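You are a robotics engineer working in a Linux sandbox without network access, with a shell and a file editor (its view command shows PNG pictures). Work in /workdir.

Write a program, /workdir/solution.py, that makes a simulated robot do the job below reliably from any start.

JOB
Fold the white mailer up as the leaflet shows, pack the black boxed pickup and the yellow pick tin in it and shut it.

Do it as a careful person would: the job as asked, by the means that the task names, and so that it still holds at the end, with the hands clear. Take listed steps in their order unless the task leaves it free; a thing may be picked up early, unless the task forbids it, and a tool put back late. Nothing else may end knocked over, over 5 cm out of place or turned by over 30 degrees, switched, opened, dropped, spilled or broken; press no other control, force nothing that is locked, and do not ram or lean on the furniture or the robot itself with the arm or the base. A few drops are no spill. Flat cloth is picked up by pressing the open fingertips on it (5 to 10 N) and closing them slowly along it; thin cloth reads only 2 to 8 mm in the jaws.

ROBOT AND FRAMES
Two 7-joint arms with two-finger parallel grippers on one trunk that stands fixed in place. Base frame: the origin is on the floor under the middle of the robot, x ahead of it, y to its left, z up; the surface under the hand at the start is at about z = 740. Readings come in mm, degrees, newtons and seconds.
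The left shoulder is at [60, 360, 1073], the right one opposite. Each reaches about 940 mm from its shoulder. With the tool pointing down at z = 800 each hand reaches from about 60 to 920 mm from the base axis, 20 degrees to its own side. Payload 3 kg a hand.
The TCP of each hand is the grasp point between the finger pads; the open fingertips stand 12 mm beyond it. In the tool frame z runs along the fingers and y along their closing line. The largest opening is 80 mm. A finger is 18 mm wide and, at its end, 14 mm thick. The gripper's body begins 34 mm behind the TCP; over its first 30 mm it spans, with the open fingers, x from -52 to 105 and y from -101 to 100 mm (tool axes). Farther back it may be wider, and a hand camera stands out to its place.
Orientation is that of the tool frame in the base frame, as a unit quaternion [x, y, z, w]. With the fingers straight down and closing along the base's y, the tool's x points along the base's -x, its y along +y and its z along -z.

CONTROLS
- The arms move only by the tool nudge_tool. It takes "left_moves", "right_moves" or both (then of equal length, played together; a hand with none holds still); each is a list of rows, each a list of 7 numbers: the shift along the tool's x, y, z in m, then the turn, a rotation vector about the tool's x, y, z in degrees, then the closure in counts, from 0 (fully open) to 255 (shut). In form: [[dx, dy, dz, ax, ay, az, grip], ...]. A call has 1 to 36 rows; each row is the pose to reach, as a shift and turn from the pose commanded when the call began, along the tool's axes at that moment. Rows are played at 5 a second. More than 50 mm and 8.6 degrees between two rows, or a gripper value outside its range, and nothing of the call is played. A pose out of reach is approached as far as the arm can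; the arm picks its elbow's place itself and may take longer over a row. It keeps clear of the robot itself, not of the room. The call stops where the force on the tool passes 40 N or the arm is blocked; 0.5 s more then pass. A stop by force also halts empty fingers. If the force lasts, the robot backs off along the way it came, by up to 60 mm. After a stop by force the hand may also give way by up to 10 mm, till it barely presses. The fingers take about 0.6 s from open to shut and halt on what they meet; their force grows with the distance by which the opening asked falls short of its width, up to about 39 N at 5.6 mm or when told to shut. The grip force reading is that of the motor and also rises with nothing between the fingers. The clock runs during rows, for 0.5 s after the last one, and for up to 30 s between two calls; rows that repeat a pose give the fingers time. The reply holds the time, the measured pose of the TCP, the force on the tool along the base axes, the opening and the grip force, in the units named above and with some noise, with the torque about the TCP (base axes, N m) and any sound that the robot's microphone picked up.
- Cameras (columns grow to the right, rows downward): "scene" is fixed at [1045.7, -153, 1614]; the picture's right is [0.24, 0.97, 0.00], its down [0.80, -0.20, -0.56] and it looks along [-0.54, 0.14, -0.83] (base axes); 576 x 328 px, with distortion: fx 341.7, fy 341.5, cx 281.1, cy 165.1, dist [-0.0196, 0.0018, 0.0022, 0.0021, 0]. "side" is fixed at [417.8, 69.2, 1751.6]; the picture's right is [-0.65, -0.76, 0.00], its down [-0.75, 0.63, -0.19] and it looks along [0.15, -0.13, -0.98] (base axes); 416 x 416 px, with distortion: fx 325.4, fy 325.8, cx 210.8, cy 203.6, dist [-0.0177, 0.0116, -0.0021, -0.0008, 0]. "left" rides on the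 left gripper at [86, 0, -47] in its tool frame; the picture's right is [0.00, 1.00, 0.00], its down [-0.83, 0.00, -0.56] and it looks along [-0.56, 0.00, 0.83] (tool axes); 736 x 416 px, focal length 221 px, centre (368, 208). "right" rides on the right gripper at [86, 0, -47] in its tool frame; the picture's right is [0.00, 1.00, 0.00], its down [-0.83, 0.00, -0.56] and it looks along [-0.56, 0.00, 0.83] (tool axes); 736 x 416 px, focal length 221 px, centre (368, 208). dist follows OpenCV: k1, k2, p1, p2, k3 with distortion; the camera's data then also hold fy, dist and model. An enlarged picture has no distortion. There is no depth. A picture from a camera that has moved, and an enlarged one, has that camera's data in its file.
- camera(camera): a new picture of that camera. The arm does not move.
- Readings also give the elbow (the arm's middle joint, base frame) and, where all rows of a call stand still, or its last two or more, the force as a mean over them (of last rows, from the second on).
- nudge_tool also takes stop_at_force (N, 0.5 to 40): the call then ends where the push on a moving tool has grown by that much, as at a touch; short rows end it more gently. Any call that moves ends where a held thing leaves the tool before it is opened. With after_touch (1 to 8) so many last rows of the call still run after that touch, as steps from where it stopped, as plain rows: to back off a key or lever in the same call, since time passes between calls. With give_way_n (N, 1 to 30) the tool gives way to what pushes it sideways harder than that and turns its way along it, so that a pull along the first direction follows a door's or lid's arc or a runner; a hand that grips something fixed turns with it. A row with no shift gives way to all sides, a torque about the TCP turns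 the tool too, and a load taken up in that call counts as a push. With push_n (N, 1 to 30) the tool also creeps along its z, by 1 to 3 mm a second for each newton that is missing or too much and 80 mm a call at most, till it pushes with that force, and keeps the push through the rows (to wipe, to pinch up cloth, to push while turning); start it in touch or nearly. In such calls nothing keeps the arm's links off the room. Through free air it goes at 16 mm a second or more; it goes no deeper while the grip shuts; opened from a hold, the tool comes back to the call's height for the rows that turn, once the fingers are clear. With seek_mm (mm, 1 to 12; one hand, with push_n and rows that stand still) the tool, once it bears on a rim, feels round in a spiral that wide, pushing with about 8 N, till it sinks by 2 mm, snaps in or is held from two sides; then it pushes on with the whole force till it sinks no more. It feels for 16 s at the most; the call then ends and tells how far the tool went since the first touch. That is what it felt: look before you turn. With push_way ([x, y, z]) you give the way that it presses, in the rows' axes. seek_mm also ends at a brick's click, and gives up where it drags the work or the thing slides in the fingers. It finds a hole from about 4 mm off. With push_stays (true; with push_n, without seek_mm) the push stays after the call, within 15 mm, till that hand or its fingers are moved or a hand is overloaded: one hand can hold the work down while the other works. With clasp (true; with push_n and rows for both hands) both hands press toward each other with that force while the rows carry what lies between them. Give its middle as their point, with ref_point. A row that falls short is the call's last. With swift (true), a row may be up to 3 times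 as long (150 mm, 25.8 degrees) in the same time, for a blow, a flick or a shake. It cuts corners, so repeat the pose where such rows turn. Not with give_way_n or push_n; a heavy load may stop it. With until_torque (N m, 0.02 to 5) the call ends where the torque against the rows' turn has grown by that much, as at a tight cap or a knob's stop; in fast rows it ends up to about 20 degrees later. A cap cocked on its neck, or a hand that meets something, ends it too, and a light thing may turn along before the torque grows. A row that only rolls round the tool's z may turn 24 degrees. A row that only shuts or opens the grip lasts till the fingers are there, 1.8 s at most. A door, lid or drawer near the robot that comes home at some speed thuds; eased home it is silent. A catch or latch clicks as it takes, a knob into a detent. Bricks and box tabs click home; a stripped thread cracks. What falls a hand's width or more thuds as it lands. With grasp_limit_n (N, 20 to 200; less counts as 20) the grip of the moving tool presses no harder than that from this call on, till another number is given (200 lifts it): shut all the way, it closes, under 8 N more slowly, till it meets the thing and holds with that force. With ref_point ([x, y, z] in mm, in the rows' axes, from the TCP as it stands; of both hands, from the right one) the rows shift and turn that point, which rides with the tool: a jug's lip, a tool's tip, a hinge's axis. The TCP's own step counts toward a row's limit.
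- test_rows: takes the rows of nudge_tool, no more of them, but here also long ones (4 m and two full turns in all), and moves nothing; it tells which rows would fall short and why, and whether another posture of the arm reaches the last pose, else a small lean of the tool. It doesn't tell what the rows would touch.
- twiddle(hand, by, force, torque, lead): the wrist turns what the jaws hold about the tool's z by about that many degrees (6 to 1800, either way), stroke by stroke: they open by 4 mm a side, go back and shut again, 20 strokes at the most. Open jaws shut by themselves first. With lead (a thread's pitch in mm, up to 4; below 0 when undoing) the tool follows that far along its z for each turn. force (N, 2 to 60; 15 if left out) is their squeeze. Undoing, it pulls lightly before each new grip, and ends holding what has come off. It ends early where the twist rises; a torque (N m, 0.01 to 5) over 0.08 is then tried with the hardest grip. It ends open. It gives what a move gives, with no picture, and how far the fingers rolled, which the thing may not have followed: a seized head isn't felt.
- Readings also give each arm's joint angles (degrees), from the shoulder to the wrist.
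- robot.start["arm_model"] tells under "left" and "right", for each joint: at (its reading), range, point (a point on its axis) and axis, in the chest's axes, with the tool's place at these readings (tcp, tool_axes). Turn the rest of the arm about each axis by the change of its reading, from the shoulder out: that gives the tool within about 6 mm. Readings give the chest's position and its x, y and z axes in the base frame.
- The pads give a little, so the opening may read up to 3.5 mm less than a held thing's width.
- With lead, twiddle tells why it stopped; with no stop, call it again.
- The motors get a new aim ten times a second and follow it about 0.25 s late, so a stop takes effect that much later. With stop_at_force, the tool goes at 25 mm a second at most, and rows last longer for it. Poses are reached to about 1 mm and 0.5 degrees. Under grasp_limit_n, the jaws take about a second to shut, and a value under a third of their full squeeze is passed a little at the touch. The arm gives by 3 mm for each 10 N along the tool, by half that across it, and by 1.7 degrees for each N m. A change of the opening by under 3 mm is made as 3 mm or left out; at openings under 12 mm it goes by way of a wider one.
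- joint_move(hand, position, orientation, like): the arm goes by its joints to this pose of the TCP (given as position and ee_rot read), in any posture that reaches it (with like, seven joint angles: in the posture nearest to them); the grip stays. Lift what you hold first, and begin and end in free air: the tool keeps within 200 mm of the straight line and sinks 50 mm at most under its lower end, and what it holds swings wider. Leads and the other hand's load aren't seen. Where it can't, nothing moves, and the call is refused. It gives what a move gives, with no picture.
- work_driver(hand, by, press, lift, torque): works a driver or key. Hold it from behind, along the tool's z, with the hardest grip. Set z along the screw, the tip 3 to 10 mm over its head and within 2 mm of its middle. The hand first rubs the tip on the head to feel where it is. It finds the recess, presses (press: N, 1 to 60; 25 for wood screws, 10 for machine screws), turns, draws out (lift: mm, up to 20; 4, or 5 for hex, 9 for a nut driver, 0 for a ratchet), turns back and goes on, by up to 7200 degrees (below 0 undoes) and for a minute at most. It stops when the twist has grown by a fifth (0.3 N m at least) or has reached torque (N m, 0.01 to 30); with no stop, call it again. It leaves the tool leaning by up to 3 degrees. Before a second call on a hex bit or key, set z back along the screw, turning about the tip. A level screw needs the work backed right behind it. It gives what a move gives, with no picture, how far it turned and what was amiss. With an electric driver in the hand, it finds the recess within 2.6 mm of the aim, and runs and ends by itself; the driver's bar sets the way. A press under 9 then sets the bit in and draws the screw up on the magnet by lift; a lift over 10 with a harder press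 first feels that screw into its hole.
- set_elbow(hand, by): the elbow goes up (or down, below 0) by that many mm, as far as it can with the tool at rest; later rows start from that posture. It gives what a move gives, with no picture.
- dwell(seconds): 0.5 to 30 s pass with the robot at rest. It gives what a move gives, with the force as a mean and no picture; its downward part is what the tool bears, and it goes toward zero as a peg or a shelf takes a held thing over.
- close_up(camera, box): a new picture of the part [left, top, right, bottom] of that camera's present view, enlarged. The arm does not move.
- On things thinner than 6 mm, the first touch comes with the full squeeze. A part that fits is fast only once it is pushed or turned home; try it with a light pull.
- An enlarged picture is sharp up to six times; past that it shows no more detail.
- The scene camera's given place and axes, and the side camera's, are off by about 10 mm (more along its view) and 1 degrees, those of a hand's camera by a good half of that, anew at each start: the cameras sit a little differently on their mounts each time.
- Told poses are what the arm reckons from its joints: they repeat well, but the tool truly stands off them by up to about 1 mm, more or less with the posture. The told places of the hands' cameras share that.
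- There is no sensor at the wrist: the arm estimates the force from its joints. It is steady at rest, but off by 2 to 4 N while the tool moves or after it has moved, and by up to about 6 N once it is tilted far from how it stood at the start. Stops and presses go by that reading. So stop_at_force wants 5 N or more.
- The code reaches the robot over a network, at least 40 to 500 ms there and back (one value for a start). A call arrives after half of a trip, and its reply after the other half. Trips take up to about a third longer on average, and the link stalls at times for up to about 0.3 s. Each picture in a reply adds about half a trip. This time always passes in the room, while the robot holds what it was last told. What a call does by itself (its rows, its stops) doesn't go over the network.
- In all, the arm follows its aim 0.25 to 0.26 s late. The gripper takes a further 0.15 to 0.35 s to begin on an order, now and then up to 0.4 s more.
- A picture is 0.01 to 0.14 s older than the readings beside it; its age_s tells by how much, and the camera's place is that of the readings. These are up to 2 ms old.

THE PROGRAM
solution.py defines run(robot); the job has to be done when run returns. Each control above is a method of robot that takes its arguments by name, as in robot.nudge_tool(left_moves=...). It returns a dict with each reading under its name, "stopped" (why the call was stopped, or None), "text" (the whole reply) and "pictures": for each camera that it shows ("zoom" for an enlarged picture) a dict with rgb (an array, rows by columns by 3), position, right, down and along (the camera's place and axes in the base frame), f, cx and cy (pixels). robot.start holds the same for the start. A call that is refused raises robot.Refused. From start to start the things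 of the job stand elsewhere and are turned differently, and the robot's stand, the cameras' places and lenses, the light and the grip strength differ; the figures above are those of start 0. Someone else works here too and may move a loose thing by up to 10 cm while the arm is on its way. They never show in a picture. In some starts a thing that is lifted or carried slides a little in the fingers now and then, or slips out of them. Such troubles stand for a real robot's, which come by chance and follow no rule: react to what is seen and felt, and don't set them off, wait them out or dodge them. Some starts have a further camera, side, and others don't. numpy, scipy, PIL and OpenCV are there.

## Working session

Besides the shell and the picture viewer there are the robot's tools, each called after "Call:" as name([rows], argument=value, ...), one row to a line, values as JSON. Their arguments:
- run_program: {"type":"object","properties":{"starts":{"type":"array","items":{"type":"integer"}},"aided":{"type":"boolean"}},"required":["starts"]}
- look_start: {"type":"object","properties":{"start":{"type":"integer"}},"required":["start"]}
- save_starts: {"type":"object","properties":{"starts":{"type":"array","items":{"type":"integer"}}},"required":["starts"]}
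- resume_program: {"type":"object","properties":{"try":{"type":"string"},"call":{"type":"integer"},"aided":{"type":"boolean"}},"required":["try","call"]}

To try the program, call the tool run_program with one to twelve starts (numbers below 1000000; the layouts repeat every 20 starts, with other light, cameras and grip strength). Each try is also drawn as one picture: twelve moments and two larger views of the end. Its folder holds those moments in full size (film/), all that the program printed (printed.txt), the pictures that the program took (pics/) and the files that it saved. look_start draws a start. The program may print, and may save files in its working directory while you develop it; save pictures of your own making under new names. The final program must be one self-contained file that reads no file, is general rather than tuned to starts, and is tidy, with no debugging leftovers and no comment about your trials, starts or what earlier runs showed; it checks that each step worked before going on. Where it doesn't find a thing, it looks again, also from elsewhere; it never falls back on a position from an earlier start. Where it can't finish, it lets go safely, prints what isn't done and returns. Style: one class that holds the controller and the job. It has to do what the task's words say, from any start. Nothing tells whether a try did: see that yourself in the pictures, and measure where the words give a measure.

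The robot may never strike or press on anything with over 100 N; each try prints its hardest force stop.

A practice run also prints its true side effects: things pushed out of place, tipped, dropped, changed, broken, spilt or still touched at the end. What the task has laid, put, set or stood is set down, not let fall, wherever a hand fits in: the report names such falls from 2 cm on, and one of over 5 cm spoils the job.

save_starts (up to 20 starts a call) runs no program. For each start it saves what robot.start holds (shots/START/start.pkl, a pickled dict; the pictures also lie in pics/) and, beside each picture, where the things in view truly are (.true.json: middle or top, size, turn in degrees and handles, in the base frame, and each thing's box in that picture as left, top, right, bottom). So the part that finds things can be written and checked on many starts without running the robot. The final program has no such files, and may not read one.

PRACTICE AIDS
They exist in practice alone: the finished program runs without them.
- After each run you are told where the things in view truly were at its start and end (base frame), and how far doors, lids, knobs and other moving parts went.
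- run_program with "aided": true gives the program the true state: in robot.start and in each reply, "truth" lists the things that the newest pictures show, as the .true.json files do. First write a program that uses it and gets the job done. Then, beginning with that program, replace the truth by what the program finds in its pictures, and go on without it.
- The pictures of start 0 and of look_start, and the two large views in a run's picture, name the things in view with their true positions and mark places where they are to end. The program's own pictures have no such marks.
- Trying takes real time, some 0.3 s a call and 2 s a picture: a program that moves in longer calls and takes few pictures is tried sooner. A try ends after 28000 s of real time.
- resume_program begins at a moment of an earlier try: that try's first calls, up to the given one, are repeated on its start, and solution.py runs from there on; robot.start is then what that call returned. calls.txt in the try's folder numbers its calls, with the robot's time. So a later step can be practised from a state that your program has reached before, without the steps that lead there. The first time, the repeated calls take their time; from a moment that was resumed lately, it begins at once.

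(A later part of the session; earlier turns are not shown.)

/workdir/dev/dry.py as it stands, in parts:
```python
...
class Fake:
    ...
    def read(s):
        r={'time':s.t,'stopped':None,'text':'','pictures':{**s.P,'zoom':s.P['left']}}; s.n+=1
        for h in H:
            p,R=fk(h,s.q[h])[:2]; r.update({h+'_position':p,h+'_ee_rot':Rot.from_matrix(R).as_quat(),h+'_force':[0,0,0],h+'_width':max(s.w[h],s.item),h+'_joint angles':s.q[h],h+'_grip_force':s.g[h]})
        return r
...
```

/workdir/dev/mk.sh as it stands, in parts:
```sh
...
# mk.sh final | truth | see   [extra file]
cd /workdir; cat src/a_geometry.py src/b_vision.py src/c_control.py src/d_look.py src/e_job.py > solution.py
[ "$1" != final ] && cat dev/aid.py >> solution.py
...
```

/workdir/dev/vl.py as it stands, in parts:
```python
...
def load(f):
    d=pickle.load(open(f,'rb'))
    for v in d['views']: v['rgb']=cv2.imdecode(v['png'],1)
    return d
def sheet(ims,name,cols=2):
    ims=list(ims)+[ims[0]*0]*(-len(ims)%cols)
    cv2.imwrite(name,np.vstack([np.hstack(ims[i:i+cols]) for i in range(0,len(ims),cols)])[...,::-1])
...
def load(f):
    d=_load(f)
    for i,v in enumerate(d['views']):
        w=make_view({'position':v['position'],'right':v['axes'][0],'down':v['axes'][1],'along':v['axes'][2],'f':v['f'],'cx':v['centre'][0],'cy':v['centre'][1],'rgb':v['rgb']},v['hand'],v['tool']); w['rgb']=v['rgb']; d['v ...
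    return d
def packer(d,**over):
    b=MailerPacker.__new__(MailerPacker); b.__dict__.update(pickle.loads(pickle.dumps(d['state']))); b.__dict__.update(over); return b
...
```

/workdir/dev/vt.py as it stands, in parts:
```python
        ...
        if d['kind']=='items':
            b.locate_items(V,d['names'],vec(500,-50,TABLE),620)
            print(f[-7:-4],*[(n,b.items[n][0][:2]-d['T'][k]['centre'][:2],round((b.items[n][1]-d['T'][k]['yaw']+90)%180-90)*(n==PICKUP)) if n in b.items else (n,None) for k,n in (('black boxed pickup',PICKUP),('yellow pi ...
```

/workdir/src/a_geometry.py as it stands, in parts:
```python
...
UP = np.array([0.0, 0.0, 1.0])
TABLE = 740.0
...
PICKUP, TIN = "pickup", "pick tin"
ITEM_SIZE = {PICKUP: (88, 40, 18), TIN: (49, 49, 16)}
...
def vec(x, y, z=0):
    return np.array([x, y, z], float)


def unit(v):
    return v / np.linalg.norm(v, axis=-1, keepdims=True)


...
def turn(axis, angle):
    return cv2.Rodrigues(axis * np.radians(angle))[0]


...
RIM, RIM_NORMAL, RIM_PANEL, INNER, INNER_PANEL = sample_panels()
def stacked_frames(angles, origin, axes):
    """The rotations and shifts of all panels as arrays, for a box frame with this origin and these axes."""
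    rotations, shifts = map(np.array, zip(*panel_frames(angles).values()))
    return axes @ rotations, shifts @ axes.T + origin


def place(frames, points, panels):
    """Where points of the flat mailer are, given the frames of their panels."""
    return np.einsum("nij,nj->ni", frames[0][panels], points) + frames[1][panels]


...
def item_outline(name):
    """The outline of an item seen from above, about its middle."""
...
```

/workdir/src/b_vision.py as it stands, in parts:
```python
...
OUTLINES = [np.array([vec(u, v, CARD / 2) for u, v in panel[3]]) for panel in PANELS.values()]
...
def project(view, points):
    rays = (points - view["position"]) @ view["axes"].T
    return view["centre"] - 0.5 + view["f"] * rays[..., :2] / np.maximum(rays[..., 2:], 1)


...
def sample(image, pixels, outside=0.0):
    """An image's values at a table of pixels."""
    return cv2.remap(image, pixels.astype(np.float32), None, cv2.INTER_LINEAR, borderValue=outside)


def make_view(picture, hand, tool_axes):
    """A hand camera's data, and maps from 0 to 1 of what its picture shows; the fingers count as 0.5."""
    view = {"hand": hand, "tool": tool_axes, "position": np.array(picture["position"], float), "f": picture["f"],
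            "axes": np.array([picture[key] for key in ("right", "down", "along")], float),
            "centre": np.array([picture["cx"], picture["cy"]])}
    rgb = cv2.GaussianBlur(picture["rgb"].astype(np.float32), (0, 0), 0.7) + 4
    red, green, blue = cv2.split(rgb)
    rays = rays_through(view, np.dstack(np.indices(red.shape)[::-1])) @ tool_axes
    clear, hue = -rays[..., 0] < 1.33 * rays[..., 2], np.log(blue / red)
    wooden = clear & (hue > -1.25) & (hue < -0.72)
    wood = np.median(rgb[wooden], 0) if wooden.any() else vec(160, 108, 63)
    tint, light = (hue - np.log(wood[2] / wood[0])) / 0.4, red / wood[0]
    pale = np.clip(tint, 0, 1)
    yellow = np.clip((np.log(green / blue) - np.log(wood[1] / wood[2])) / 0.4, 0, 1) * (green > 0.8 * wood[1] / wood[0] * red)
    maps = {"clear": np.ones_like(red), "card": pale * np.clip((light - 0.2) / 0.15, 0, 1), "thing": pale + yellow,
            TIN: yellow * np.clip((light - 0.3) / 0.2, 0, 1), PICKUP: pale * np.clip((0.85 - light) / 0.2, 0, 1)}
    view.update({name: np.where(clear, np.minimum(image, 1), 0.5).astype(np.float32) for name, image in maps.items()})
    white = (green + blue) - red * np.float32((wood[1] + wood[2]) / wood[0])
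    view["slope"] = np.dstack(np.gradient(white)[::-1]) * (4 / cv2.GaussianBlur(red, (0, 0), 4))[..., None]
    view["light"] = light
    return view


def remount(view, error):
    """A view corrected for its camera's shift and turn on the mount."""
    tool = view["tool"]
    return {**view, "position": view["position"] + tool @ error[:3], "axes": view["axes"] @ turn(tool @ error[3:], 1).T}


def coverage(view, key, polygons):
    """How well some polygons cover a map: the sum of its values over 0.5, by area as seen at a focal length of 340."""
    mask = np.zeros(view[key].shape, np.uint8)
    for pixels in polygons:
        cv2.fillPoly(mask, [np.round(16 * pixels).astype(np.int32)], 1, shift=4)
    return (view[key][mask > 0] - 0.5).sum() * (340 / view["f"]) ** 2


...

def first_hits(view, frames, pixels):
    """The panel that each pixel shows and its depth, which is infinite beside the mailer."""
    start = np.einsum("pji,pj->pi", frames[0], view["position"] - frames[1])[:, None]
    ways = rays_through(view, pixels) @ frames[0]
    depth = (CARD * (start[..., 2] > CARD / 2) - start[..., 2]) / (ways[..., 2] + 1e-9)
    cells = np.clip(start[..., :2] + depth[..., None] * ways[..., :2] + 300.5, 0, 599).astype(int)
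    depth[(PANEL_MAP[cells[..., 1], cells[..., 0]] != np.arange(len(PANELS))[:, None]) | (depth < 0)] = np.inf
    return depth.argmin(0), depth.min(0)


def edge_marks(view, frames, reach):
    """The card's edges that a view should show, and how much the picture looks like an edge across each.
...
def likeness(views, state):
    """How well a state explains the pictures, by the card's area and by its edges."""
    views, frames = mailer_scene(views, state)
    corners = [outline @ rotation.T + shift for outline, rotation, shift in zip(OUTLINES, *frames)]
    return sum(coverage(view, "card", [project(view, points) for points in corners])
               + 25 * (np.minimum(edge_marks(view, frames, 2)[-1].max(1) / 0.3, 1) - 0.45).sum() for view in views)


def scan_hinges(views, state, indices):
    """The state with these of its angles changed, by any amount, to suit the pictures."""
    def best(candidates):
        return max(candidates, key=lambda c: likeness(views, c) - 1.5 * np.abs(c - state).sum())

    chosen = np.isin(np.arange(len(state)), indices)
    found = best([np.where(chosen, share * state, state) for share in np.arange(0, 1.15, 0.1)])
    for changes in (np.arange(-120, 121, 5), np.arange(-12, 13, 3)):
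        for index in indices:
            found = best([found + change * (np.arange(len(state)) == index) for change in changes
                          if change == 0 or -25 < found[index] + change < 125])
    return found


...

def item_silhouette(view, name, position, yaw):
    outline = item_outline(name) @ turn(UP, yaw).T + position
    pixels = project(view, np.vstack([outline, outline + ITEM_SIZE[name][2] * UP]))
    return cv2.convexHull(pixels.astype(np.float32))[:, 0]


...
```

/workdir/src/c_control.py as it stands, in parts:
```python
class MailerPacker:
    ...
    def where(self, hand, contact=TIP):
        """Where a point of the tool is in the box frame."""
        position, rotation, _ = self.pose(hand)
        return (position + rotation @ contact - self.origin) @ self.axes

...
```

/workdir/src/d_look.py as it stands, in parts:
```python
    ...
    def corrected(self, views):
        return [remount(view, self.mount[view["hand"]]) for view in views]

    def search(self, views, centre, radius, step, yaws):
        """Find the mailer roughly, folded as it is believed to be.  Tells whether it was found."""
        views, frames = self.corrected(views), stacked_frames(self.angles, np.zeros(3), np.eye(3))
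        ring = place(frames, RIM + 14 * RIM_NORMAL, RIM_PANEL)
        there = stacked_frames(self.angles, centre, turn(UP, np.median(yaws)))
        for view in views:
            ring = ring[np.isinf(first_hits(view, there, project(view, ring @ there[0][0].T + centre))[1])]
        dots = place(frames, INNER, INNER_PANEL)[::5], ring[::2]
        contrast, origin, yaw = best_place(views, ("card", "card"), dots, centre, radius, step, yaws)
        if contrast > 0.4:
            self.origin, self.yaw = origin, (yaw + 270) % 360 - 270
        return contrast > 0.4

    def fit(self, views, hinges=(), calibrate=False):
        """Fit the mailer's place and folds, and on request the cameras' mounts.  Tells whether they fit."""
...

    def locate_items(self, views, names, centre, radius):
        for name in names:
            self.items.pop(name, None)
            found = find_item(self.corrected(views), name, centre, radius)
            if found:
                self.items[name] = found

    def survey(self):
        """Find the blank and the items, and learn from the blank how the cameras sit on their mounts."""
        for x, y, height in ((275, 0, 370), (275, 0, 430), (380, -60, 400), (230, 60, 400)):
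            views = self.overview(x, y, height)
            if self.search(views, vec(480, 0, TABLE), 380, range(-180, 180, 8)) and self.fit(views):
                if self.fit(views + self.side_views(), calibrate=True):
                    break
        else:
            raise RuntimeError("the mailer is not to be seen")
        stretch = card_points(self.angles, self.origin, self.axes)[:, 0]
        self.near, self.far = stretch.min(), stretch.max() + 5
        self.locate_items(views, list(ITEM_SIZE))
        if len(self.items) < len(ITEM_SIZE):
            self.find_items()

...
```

View /tmp/a.png

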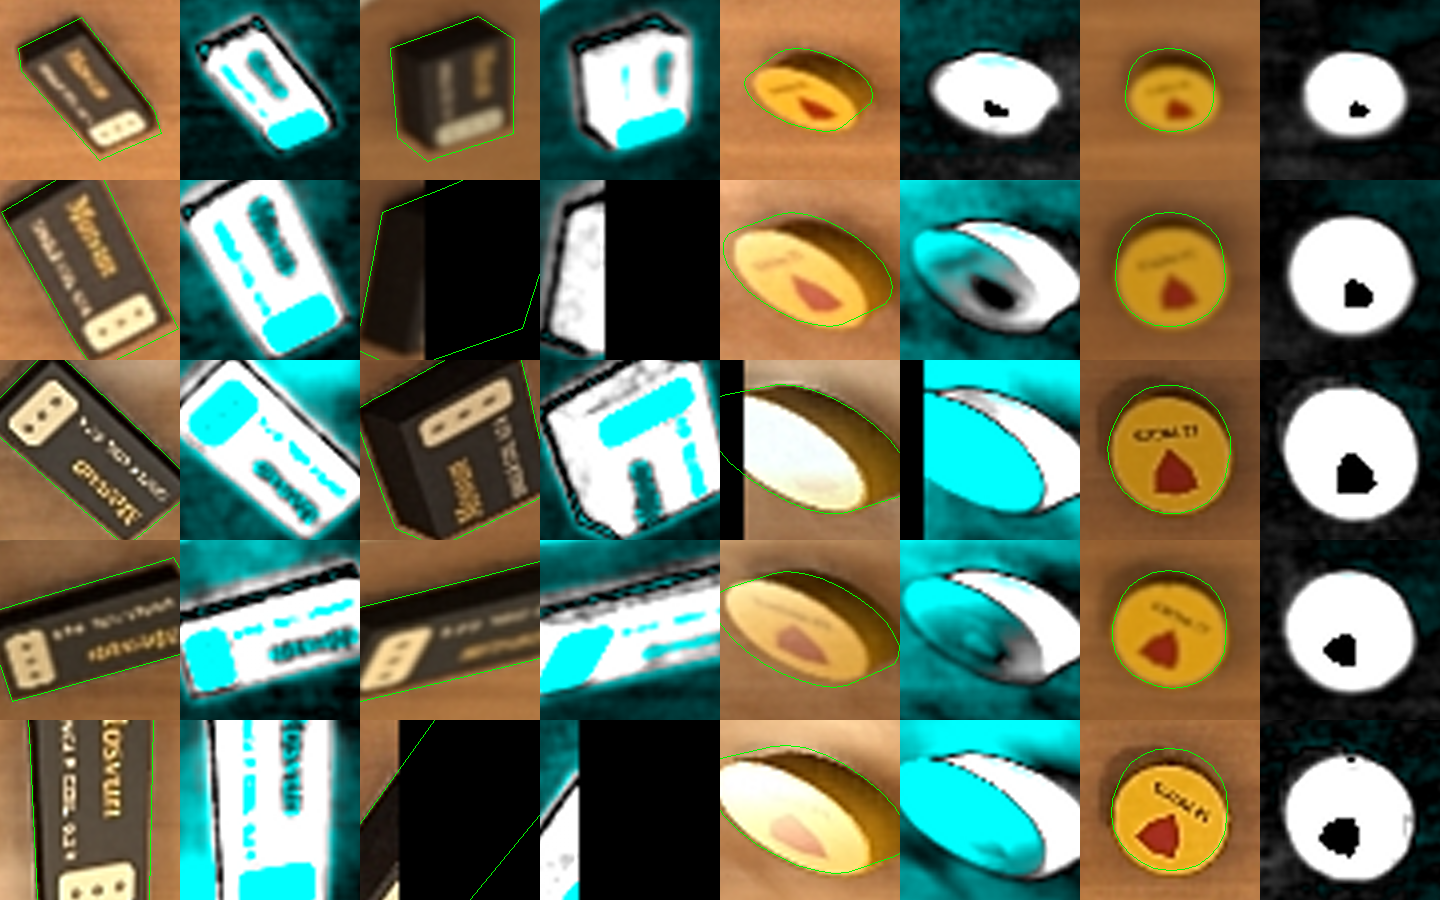

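```bash
cd /workdir; python3 - <<'E'
s=open('src/b_vision.py').read()
a=s.index('    pale = np.clip(tint'); b=s.index('def remount')
s=s[:a]+'''    pale = np.clip(tint, 0, 1)
    yellow = np.clip(np.log(green / blue * wood[2] / wood[1]) / 0.4, 0, 1) * (green / wood[1] > 0.9 * light)
    maps = {"clear": np.ones_like(red), "card": pale * np.clip((light - 0.2) / 0.15, 0, 1), TIN: yellow * (light > 0.3),
            PICKUP: np.maximum(np.clip((0.45 - light) / 0.15, 0, 1), pale * np.clip((0.85 - light) / 0.2, 0, 1))}
    view.update({name: np.where(clear, image, 0.5).astype(np.float32) for name, image in maps.items()})
    white, level = green + blue - red * np.float32((wood[1] + wood[2]) / wood[0]), cv2.GaussianBlur(red, (0, 0), 4)
    view["slope"] = np.dstack(np.gradient(white)[::-1]) * (4 / level)[..., None]
    view["edge"] = clear * np.sqrt(np.linalg.norm(np.gradient(rgb, axis=(0, 1)), axis=(0, 3)) / level)
    return view


'''+s[b:]
a=s.index('def coverage'); b=s.index('def first_hits')
s=s[:a]+'''def grid(centre, radius, step):
    line = np.arange(-(radius // step), radius // step + 1) * step
    return centre + np.array([vec(x, y) for x in line for y in line if np.hypot(x, y) <= radius])


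def best_place(views, key, on, off, places, yaws):
    """(contrast, position, yaw) where a map is highest at the dots `on` and lowest at the dots `off`."""
    def mean(dots):
        return np.mean([sample(view[key], project(view, places[:, None] + dots), 0.5).mean(1) for view in views], 0)

    options = []
    for yaw in yaws:
        contrast = mean(on @ turn(UP, yaw).T) - (mean(off @ turn(UP, yaw).T) if len(off) else 0)
        options.append((contrast.max(), places[contrast.argmax()], yaw))
    return max(options, key=lambda option: option[0])


def silhouette(view, frames):
    """The pixels that the mailer covers."""
    mask = np.zeros(view["card"].shape, np.uint8)
    for outline, rotation, shift in zip(OUTLINES, *frames):
        cv2.fillPoly(mask, [np.round(16 * project(view, outline @ rotation.T + shift)).astype(np.int32)], 1, shift=4)
    return mask > 0


'''+s[b:]
a=s.index('    corners = [outline @ rotation.T'); b=s.index('def scan_hinges')
s=s[:a]+'''    return sum((view["card"][silhouette(view, frames)] - 0.5).sum() * (340 / view["f"]) ** 2
               + 25 * (np.minimum(edge_marks(view, frames, 2)[-1].max(1) / 0.3, 1) - 0.45).sum() for view in views)


'''+s[b:]
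a=s.index('def item_silhouette')
s=s[:a]+'''def spot_item(view, name, places):
    """(contrast, position, yaw) of what looks most like an item, by its colour."""
    outline, top = item_outline(name), ITEM_SIZE[name][2] * UP
    on, off = np.vstack([0.8 * outline[::2], 0.5 * outline[::3]]) + top, outline + 22 * unit(outline) + top / 2
    return best_place([view], name, on, off, places, range(0, 180, 15) if name == PICKUP else [0])


def trace_item(view, name, position, yaw):
    """(strength, position, yaw) of an item's outline near a rough place."""
    points = np.vstack([item_outline(name), item_outline(name) + ITEM_SIZE[name][2] * UP])
    pixels = project(view, points @ turn(UP, yaw).T + position).astype(np.float32)
    hull = cv2.convexHull(pixels)
    rim = points[[cv2.pointPolygonTest(hull, pixel, True) < 0.3 for pixel in pixels.tolist()]]
    return best_place([view], "edge", rim, [], grid(position, 10, 1), yaw + np.arange(-12, 13, 1.5) * (name == PICKUP))


'''
open('src/b_vision.py','w').write(s)

s=open('src/d_look.py').read()
s=s.replace('''        dots = place(frames, INNER, INNER_PANEL)[::5], ring[::2]
        contrast, origin, yaw = best_place(views, ("card", "card"), dots, centre, radius, step, yaws)
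''','''        inside = place(frames, INNER, INNER_PANEL)
        contrast, origin, yaw = best_place(views, "card", inside[::5], ring[::2], grid(centre, radius, step), yaws)
''')
a=s.index('    def locate_items'); b=s.index('    def survey')
s=s[:a]+'''    def locate_items(self, views, names):
        """Find items on the free table around the mailer, each in the view that shows it best."""
        views, frames = self.corrected(views), stacked_frames(self.angles, self.origin, self.axes)
        places = grid(vec((self.near + self.far) / 2, self.origin[1], TABLE), 620, 8)
        places = places[(places[:, 0] > self.near) & (places[:, 0] < self.far)]
        for name in names:
            spots = []
            for view in views:
                beside = {**view, name: np.where(silhouette(view, frames), np.float32(0.3), view[name])}
                spots.append((*spot_item(beside, name, places), view))
            contrast, position, yaw, view = max(spots, key=lambda spot: spot[0])
            known = self.items.pop(name, None)
            if contrast > 0.45 or known:
                strength, *found = trace_item(view, name, *((position, yaw) if contrast > 0.45 else known))
                self.quality = contrast, strength
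                if contrast > 0.45 or strength > 0.33:
                    self.items[name] = tuple(found)

'''+s[b:]
open('src/d_look.py','w').write(s)
E
sed -i "s/b.locate_items(V,d\['names'\],vec(500,-50,TABLE),620)/b.items={}; Q=[]\n            for n in d['names']: b.quality=None; b.locate_items(V,[n]); Q.append(b.quality and np.round(b.quality,2).tolist())/; s/for k,n in (('black boxed pickup',PICKUP),('yellow pick tin',TIN)) if n in d\['names'\]\],/for k,n in (('black boxed pickup',PICKUP),('yellow pick tin',TIN)) if n in d['names']],Q,/" dev/vt.py; python3 dev/vt.py 091_start9 091_start13 091_start1 091_start4 2>&1 | grep -E "pickup|003|Err|File"
```

```text
003 q0.98 [-1.2 -0.5] 0.5  0.1s [-2.5 -3.   3.9  0.1  0.3 -0.3] [-6.3  8.3  1.8  0.2  0.6 -0.7]
004 ('pickup', array([-22.1, -14.8]), 0) ('pick tin', array([0.9, 2.2]), 0) [[0.8799999952316284, 0.44999998807907104], [0.949999988079071, 0.4000000059604645]] 0.5s
015 ('pickup', array([-7.1, -6.7]), 2) ('pick tin', array([1.9, 1.3]), 0) [[0.75, 0.49000000953674316], [0.9599999785423279, 0.4099999964237213]] 0.5s
003 q1.00 [-0.8  0.6] 0.1  0.2s [-5.5  1.8  0.6  0.   0.2 -0.7] [-5.1 -2.7  2.1  0.4 -0.3  0.1]
004 ('pickup', array([-12.6, -13.1]), 1) ('pick tin', array([0.4, 0.9]), 0) [[0.7300000190734863, 0.41999998688697815], [0.8999999761581421, 0.4699999988079071]] 0.6s
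003 q1.00 [-1.1  1.1] -0.1  0.1s [-2.4 -0.8  2.  -0.2 -0.1 -0.1] [-11.5  -0.7   9.9   0.1   0.3   0.8]
004 ('pickup', array([-5.2, -2.3]), 2) ('pick tin', array([-0.2,  0.7]), 0) [[0.7400000095367432, 0.4399999976158142], [0.9599999785423279, 0.4300000071525574]] 0.5s
003 q1.00 [-0.2  0. ] 0.4  0.1s [-5.7 -4.3  5.5 -0.1  0.3 -0.2] [ 0.7  0.5 -8.  -0.   0.4 -0.9]
004 ('pickup', array([-1.8, -1. ]), 0) ('pick tin', array([ 7.2, -1. ]), 0) [[0.800000011920929, 0.5699999928474426], [0.8700000047683716, 0.47999998927116394]] 0.6s
```

```bash
cd /workdir; python3 - <<'E'
s=open('src/b_vision.py').read()
s=s.replace("outline + 22 * unit(outline) + top / 2","outline + 14 * unit(outline) + top / 2").replace("grid(position, 10, 1)","grid(position, 16, 1)")
s=s.replace('''    view.update({name: np.where(clear''','''    maps[PICKUP] = cv2.morphologyEx(maps[PICKUP], cv2.MORPH_CLOSE, np.ones((9, 9)))
    view.update({name: np.where(clear''')
open('src/b_vision.py','w').write(s)
s=open('src/d_look.py').read()
s=s.replace("max(spots, key=lambda spot: spot[0])","max(\n                spots, key=lambda spot: spot[0] - np.linalg.norm(spot[1] - spot[3][\"position\"]) / 1000)")
open('src/d_look.py','w').write(s)
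E
sed -i "s/np.round(b.quality,2).tolist()/'%.2f %.2f'%b.quality/" dev/vt.py; python3 dev/vt.py 091_start9 091_start13 091_start1 091_start4 2>&1 | grep -E "pickup|Err|File"
```

```text
004 ('pickup', array([-8.1, -4.8]), 0) ('pick tin', array([0.9, 2.2]), 0) ['0.92 0.50', '0.94 0.40'] 0.5s
015 ('pickup', array([-2.1, -2.7]), 2) ('pick tin', array([1.9, 1.3]), 0) ['0.86 0.50', '0.96 0.41'] 0.6s
004 ('pickup', array([-0.6, -0.1]), 0) ('pick tin', array([0.4, 0.9]), 0) ['0.99 0.61', '0.92 0.48'] 0.7s
004 ('pickup', array([-0.2, -1.3]), -7) ('pick tin', array([-0.2,  0.7]), 0) ['0.79 0.48', '0.97 0.43'] 0.6s
004 ('pickup', array([-1.8, -1. ]), 0) ('pick tin', array([ 7.2, -1. ]), 0) ['0.85 0.57', '0.89 0.48'] 0.6s
```

```bash
cd /workdir; python3 - <<'E'
s=open('src/b_vision.py').read()
s=s.replace('''    white, level = green + blue - red * np.float32((wood[1] + wood[2]) / wood[0]), cv2.GaussianBlur(red, (0, 0), 4)
    view["slope"] = np.dstack(np.gradient(white)[::-1]) * (4 / level)[..., None]
    view["edge"] = clear * np.sqrt(np.linalg.norm(np.gradient(rgb, axis=(0, 1)), axis=(0, 3)) / level)
''','''    white = green + blue - red * np.float32((wood[1] + wood[2]) / wood[0])
    view["slope"] = np.dstack(np.gradient(white)[::-1]) * (4 / cv2.GaussianBlur(red, (0, 0), 4))[..., None]
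''')
s=s.replace("mean(on @ turn(UP, yaw).T) - (mean(off @ turn(UP, yaw).T) if len(off) else 0)","mean(on @ turn(UP, yaw).T) - mean(off @ turn(UP, yaw).T)")
a=s.index('def trace_item')
s=s[:a]+'''def trace_item(view, name, position, yaw):
    """(position, yaw) of an item from its outline, near a rough place."""
    length, width, height = ITEM_SIZE[name]
    points = np.vstack([item_outline(name), item_outline(name) + height * UP])
    pixels = project(view, points @ turn(UP, yaw).T + position).astype(np.float32)
    hull = cv2.convexHull(pixels)
    rim = points[[cv2.pointPolygonTest(hull, pixel, True) < 0.3 for pixel in pixels.tolist()]]
    on, off = (np.vstack([rim * (1 + sense * margin * vec(2 / length, 2 / width)) for margin in (1, 3, 5)])
               for sense in (-1, 1))
    return best_place([view], name, on, off, grid(position, 14, 1), yaw + np.arange(-15, 16, 1.5) * (name == PICKUP))[1:]


'''
open('src/b_vision.py','w').write(s)
s=open('src/d_look.py').read()
a=s.index('            known = self.items.pop'); b=s.index('    def survey')
s=s[:a]+'''            self.quality = contrast, 0
            if contrast > 0.5:
                self.items[name] = trace_item(view, name, position, yaw)

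'''+s[b:]
open('src/d_look.py','w').write(s)
E
python3 dev/vt.py 091_start9 091_start13 091_start1 091_start4 2>&1 | grep -E "pickup|Err|File"
```

```text
004 ('pickup', array([-23.1, -13.8]), -4) ('pick tin', array([5.9, 3.2]), 0) ['0.92 0.00', '0.94 0.00'] 0.7s
015 ('pickup', array([-5.1, -4.7]), 0) ('pick tin', array([2.9, 0.3]), 0) ['0.86 0.00', '0.96 0.00'] 0.8s
004 ('pickup', array([-2.6, -1.1]), 0) ('pick tin', array([ 3.4, -0.1]), 0) ['0.99 0.00', '0.92 0.00'] 0.8s
004 ('pickup', array([-0.2, -1.3]), -4) ('pick tin', array([1.8, 1.7]), 0) ['0.79 0.00', '0.97 0.00'] 0.7s
004 ('pickup', array([-1.8, -1. ]), 0) ('pick tin', array([ 5.2, -1. ]), 0) ['0.85 0.00', '0.89 0.00'] 0.7s
```

```bash
cd /workdir; cat > dev/vi.py <<'E'
exec(open('dev/vl.py').read())
rows=[]
for f in sys.argv[1:]:
    d=load(f'runs/{f}.pkl'); b=packer(d)
    if not np.any(b.mount['left']):
        e=load(f'runs/{f[:-3]}003.pkl'); c=packer(e); c.fit(e['views'],(),True); b.mount=c.mount
    V=b.corrected(d['views']); ims=[]; b.items={}; b.locate_items(d['views'],d['names'])
    for k,n in (('black boxed pickup',PICKUP),('yellow pick tin',TIN)):
        if n not in d['names']: continue
        c=vec(*d['T'][k]['centre'][:2],TABLE); v=min(V,key=lambda v:np.linalg.norm(v['position']-c))
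        s=np.linalg.norm(v['position']-c)/v['f']*2.6; p=project(v,c+8*UP); M=np.array([[s,0,180-s*p[0]],[0,s,180-s*p[1]]]); w=lambda x:cv2.warpAffine(x,M,(360,360),flags=cv2.INTER_CUBIC)
        a=w(v['rgb'])
        for pose,col in (((c,d['T'][k]['yaw']),(0,255,0)),(b.items.get(n),(0,0,255))):
            if pose is None: continue
            o=item_outline(n)@turn(UP,pose[1]).T+pose[0]; h=cv2.convexHull(project(v,np.vstack([o,o+ITEM_SIZE[n][2]*UP])).astype(np.float32))[:,0]
            cv2.polylines(a,[(s*(h-p)+180).round().astype(np.int32)],True,col)
        ims+=[a,np.dstack([np.clip(w(v[n])*255,0,255).astype(np.uint8)]*3)]
    rows+=ims
sheet(rows,'/tmp/a.png',4)
E
python3 dev/vi.py 091_start9/look004 091_start4/look004
```

```text
(no output)
```

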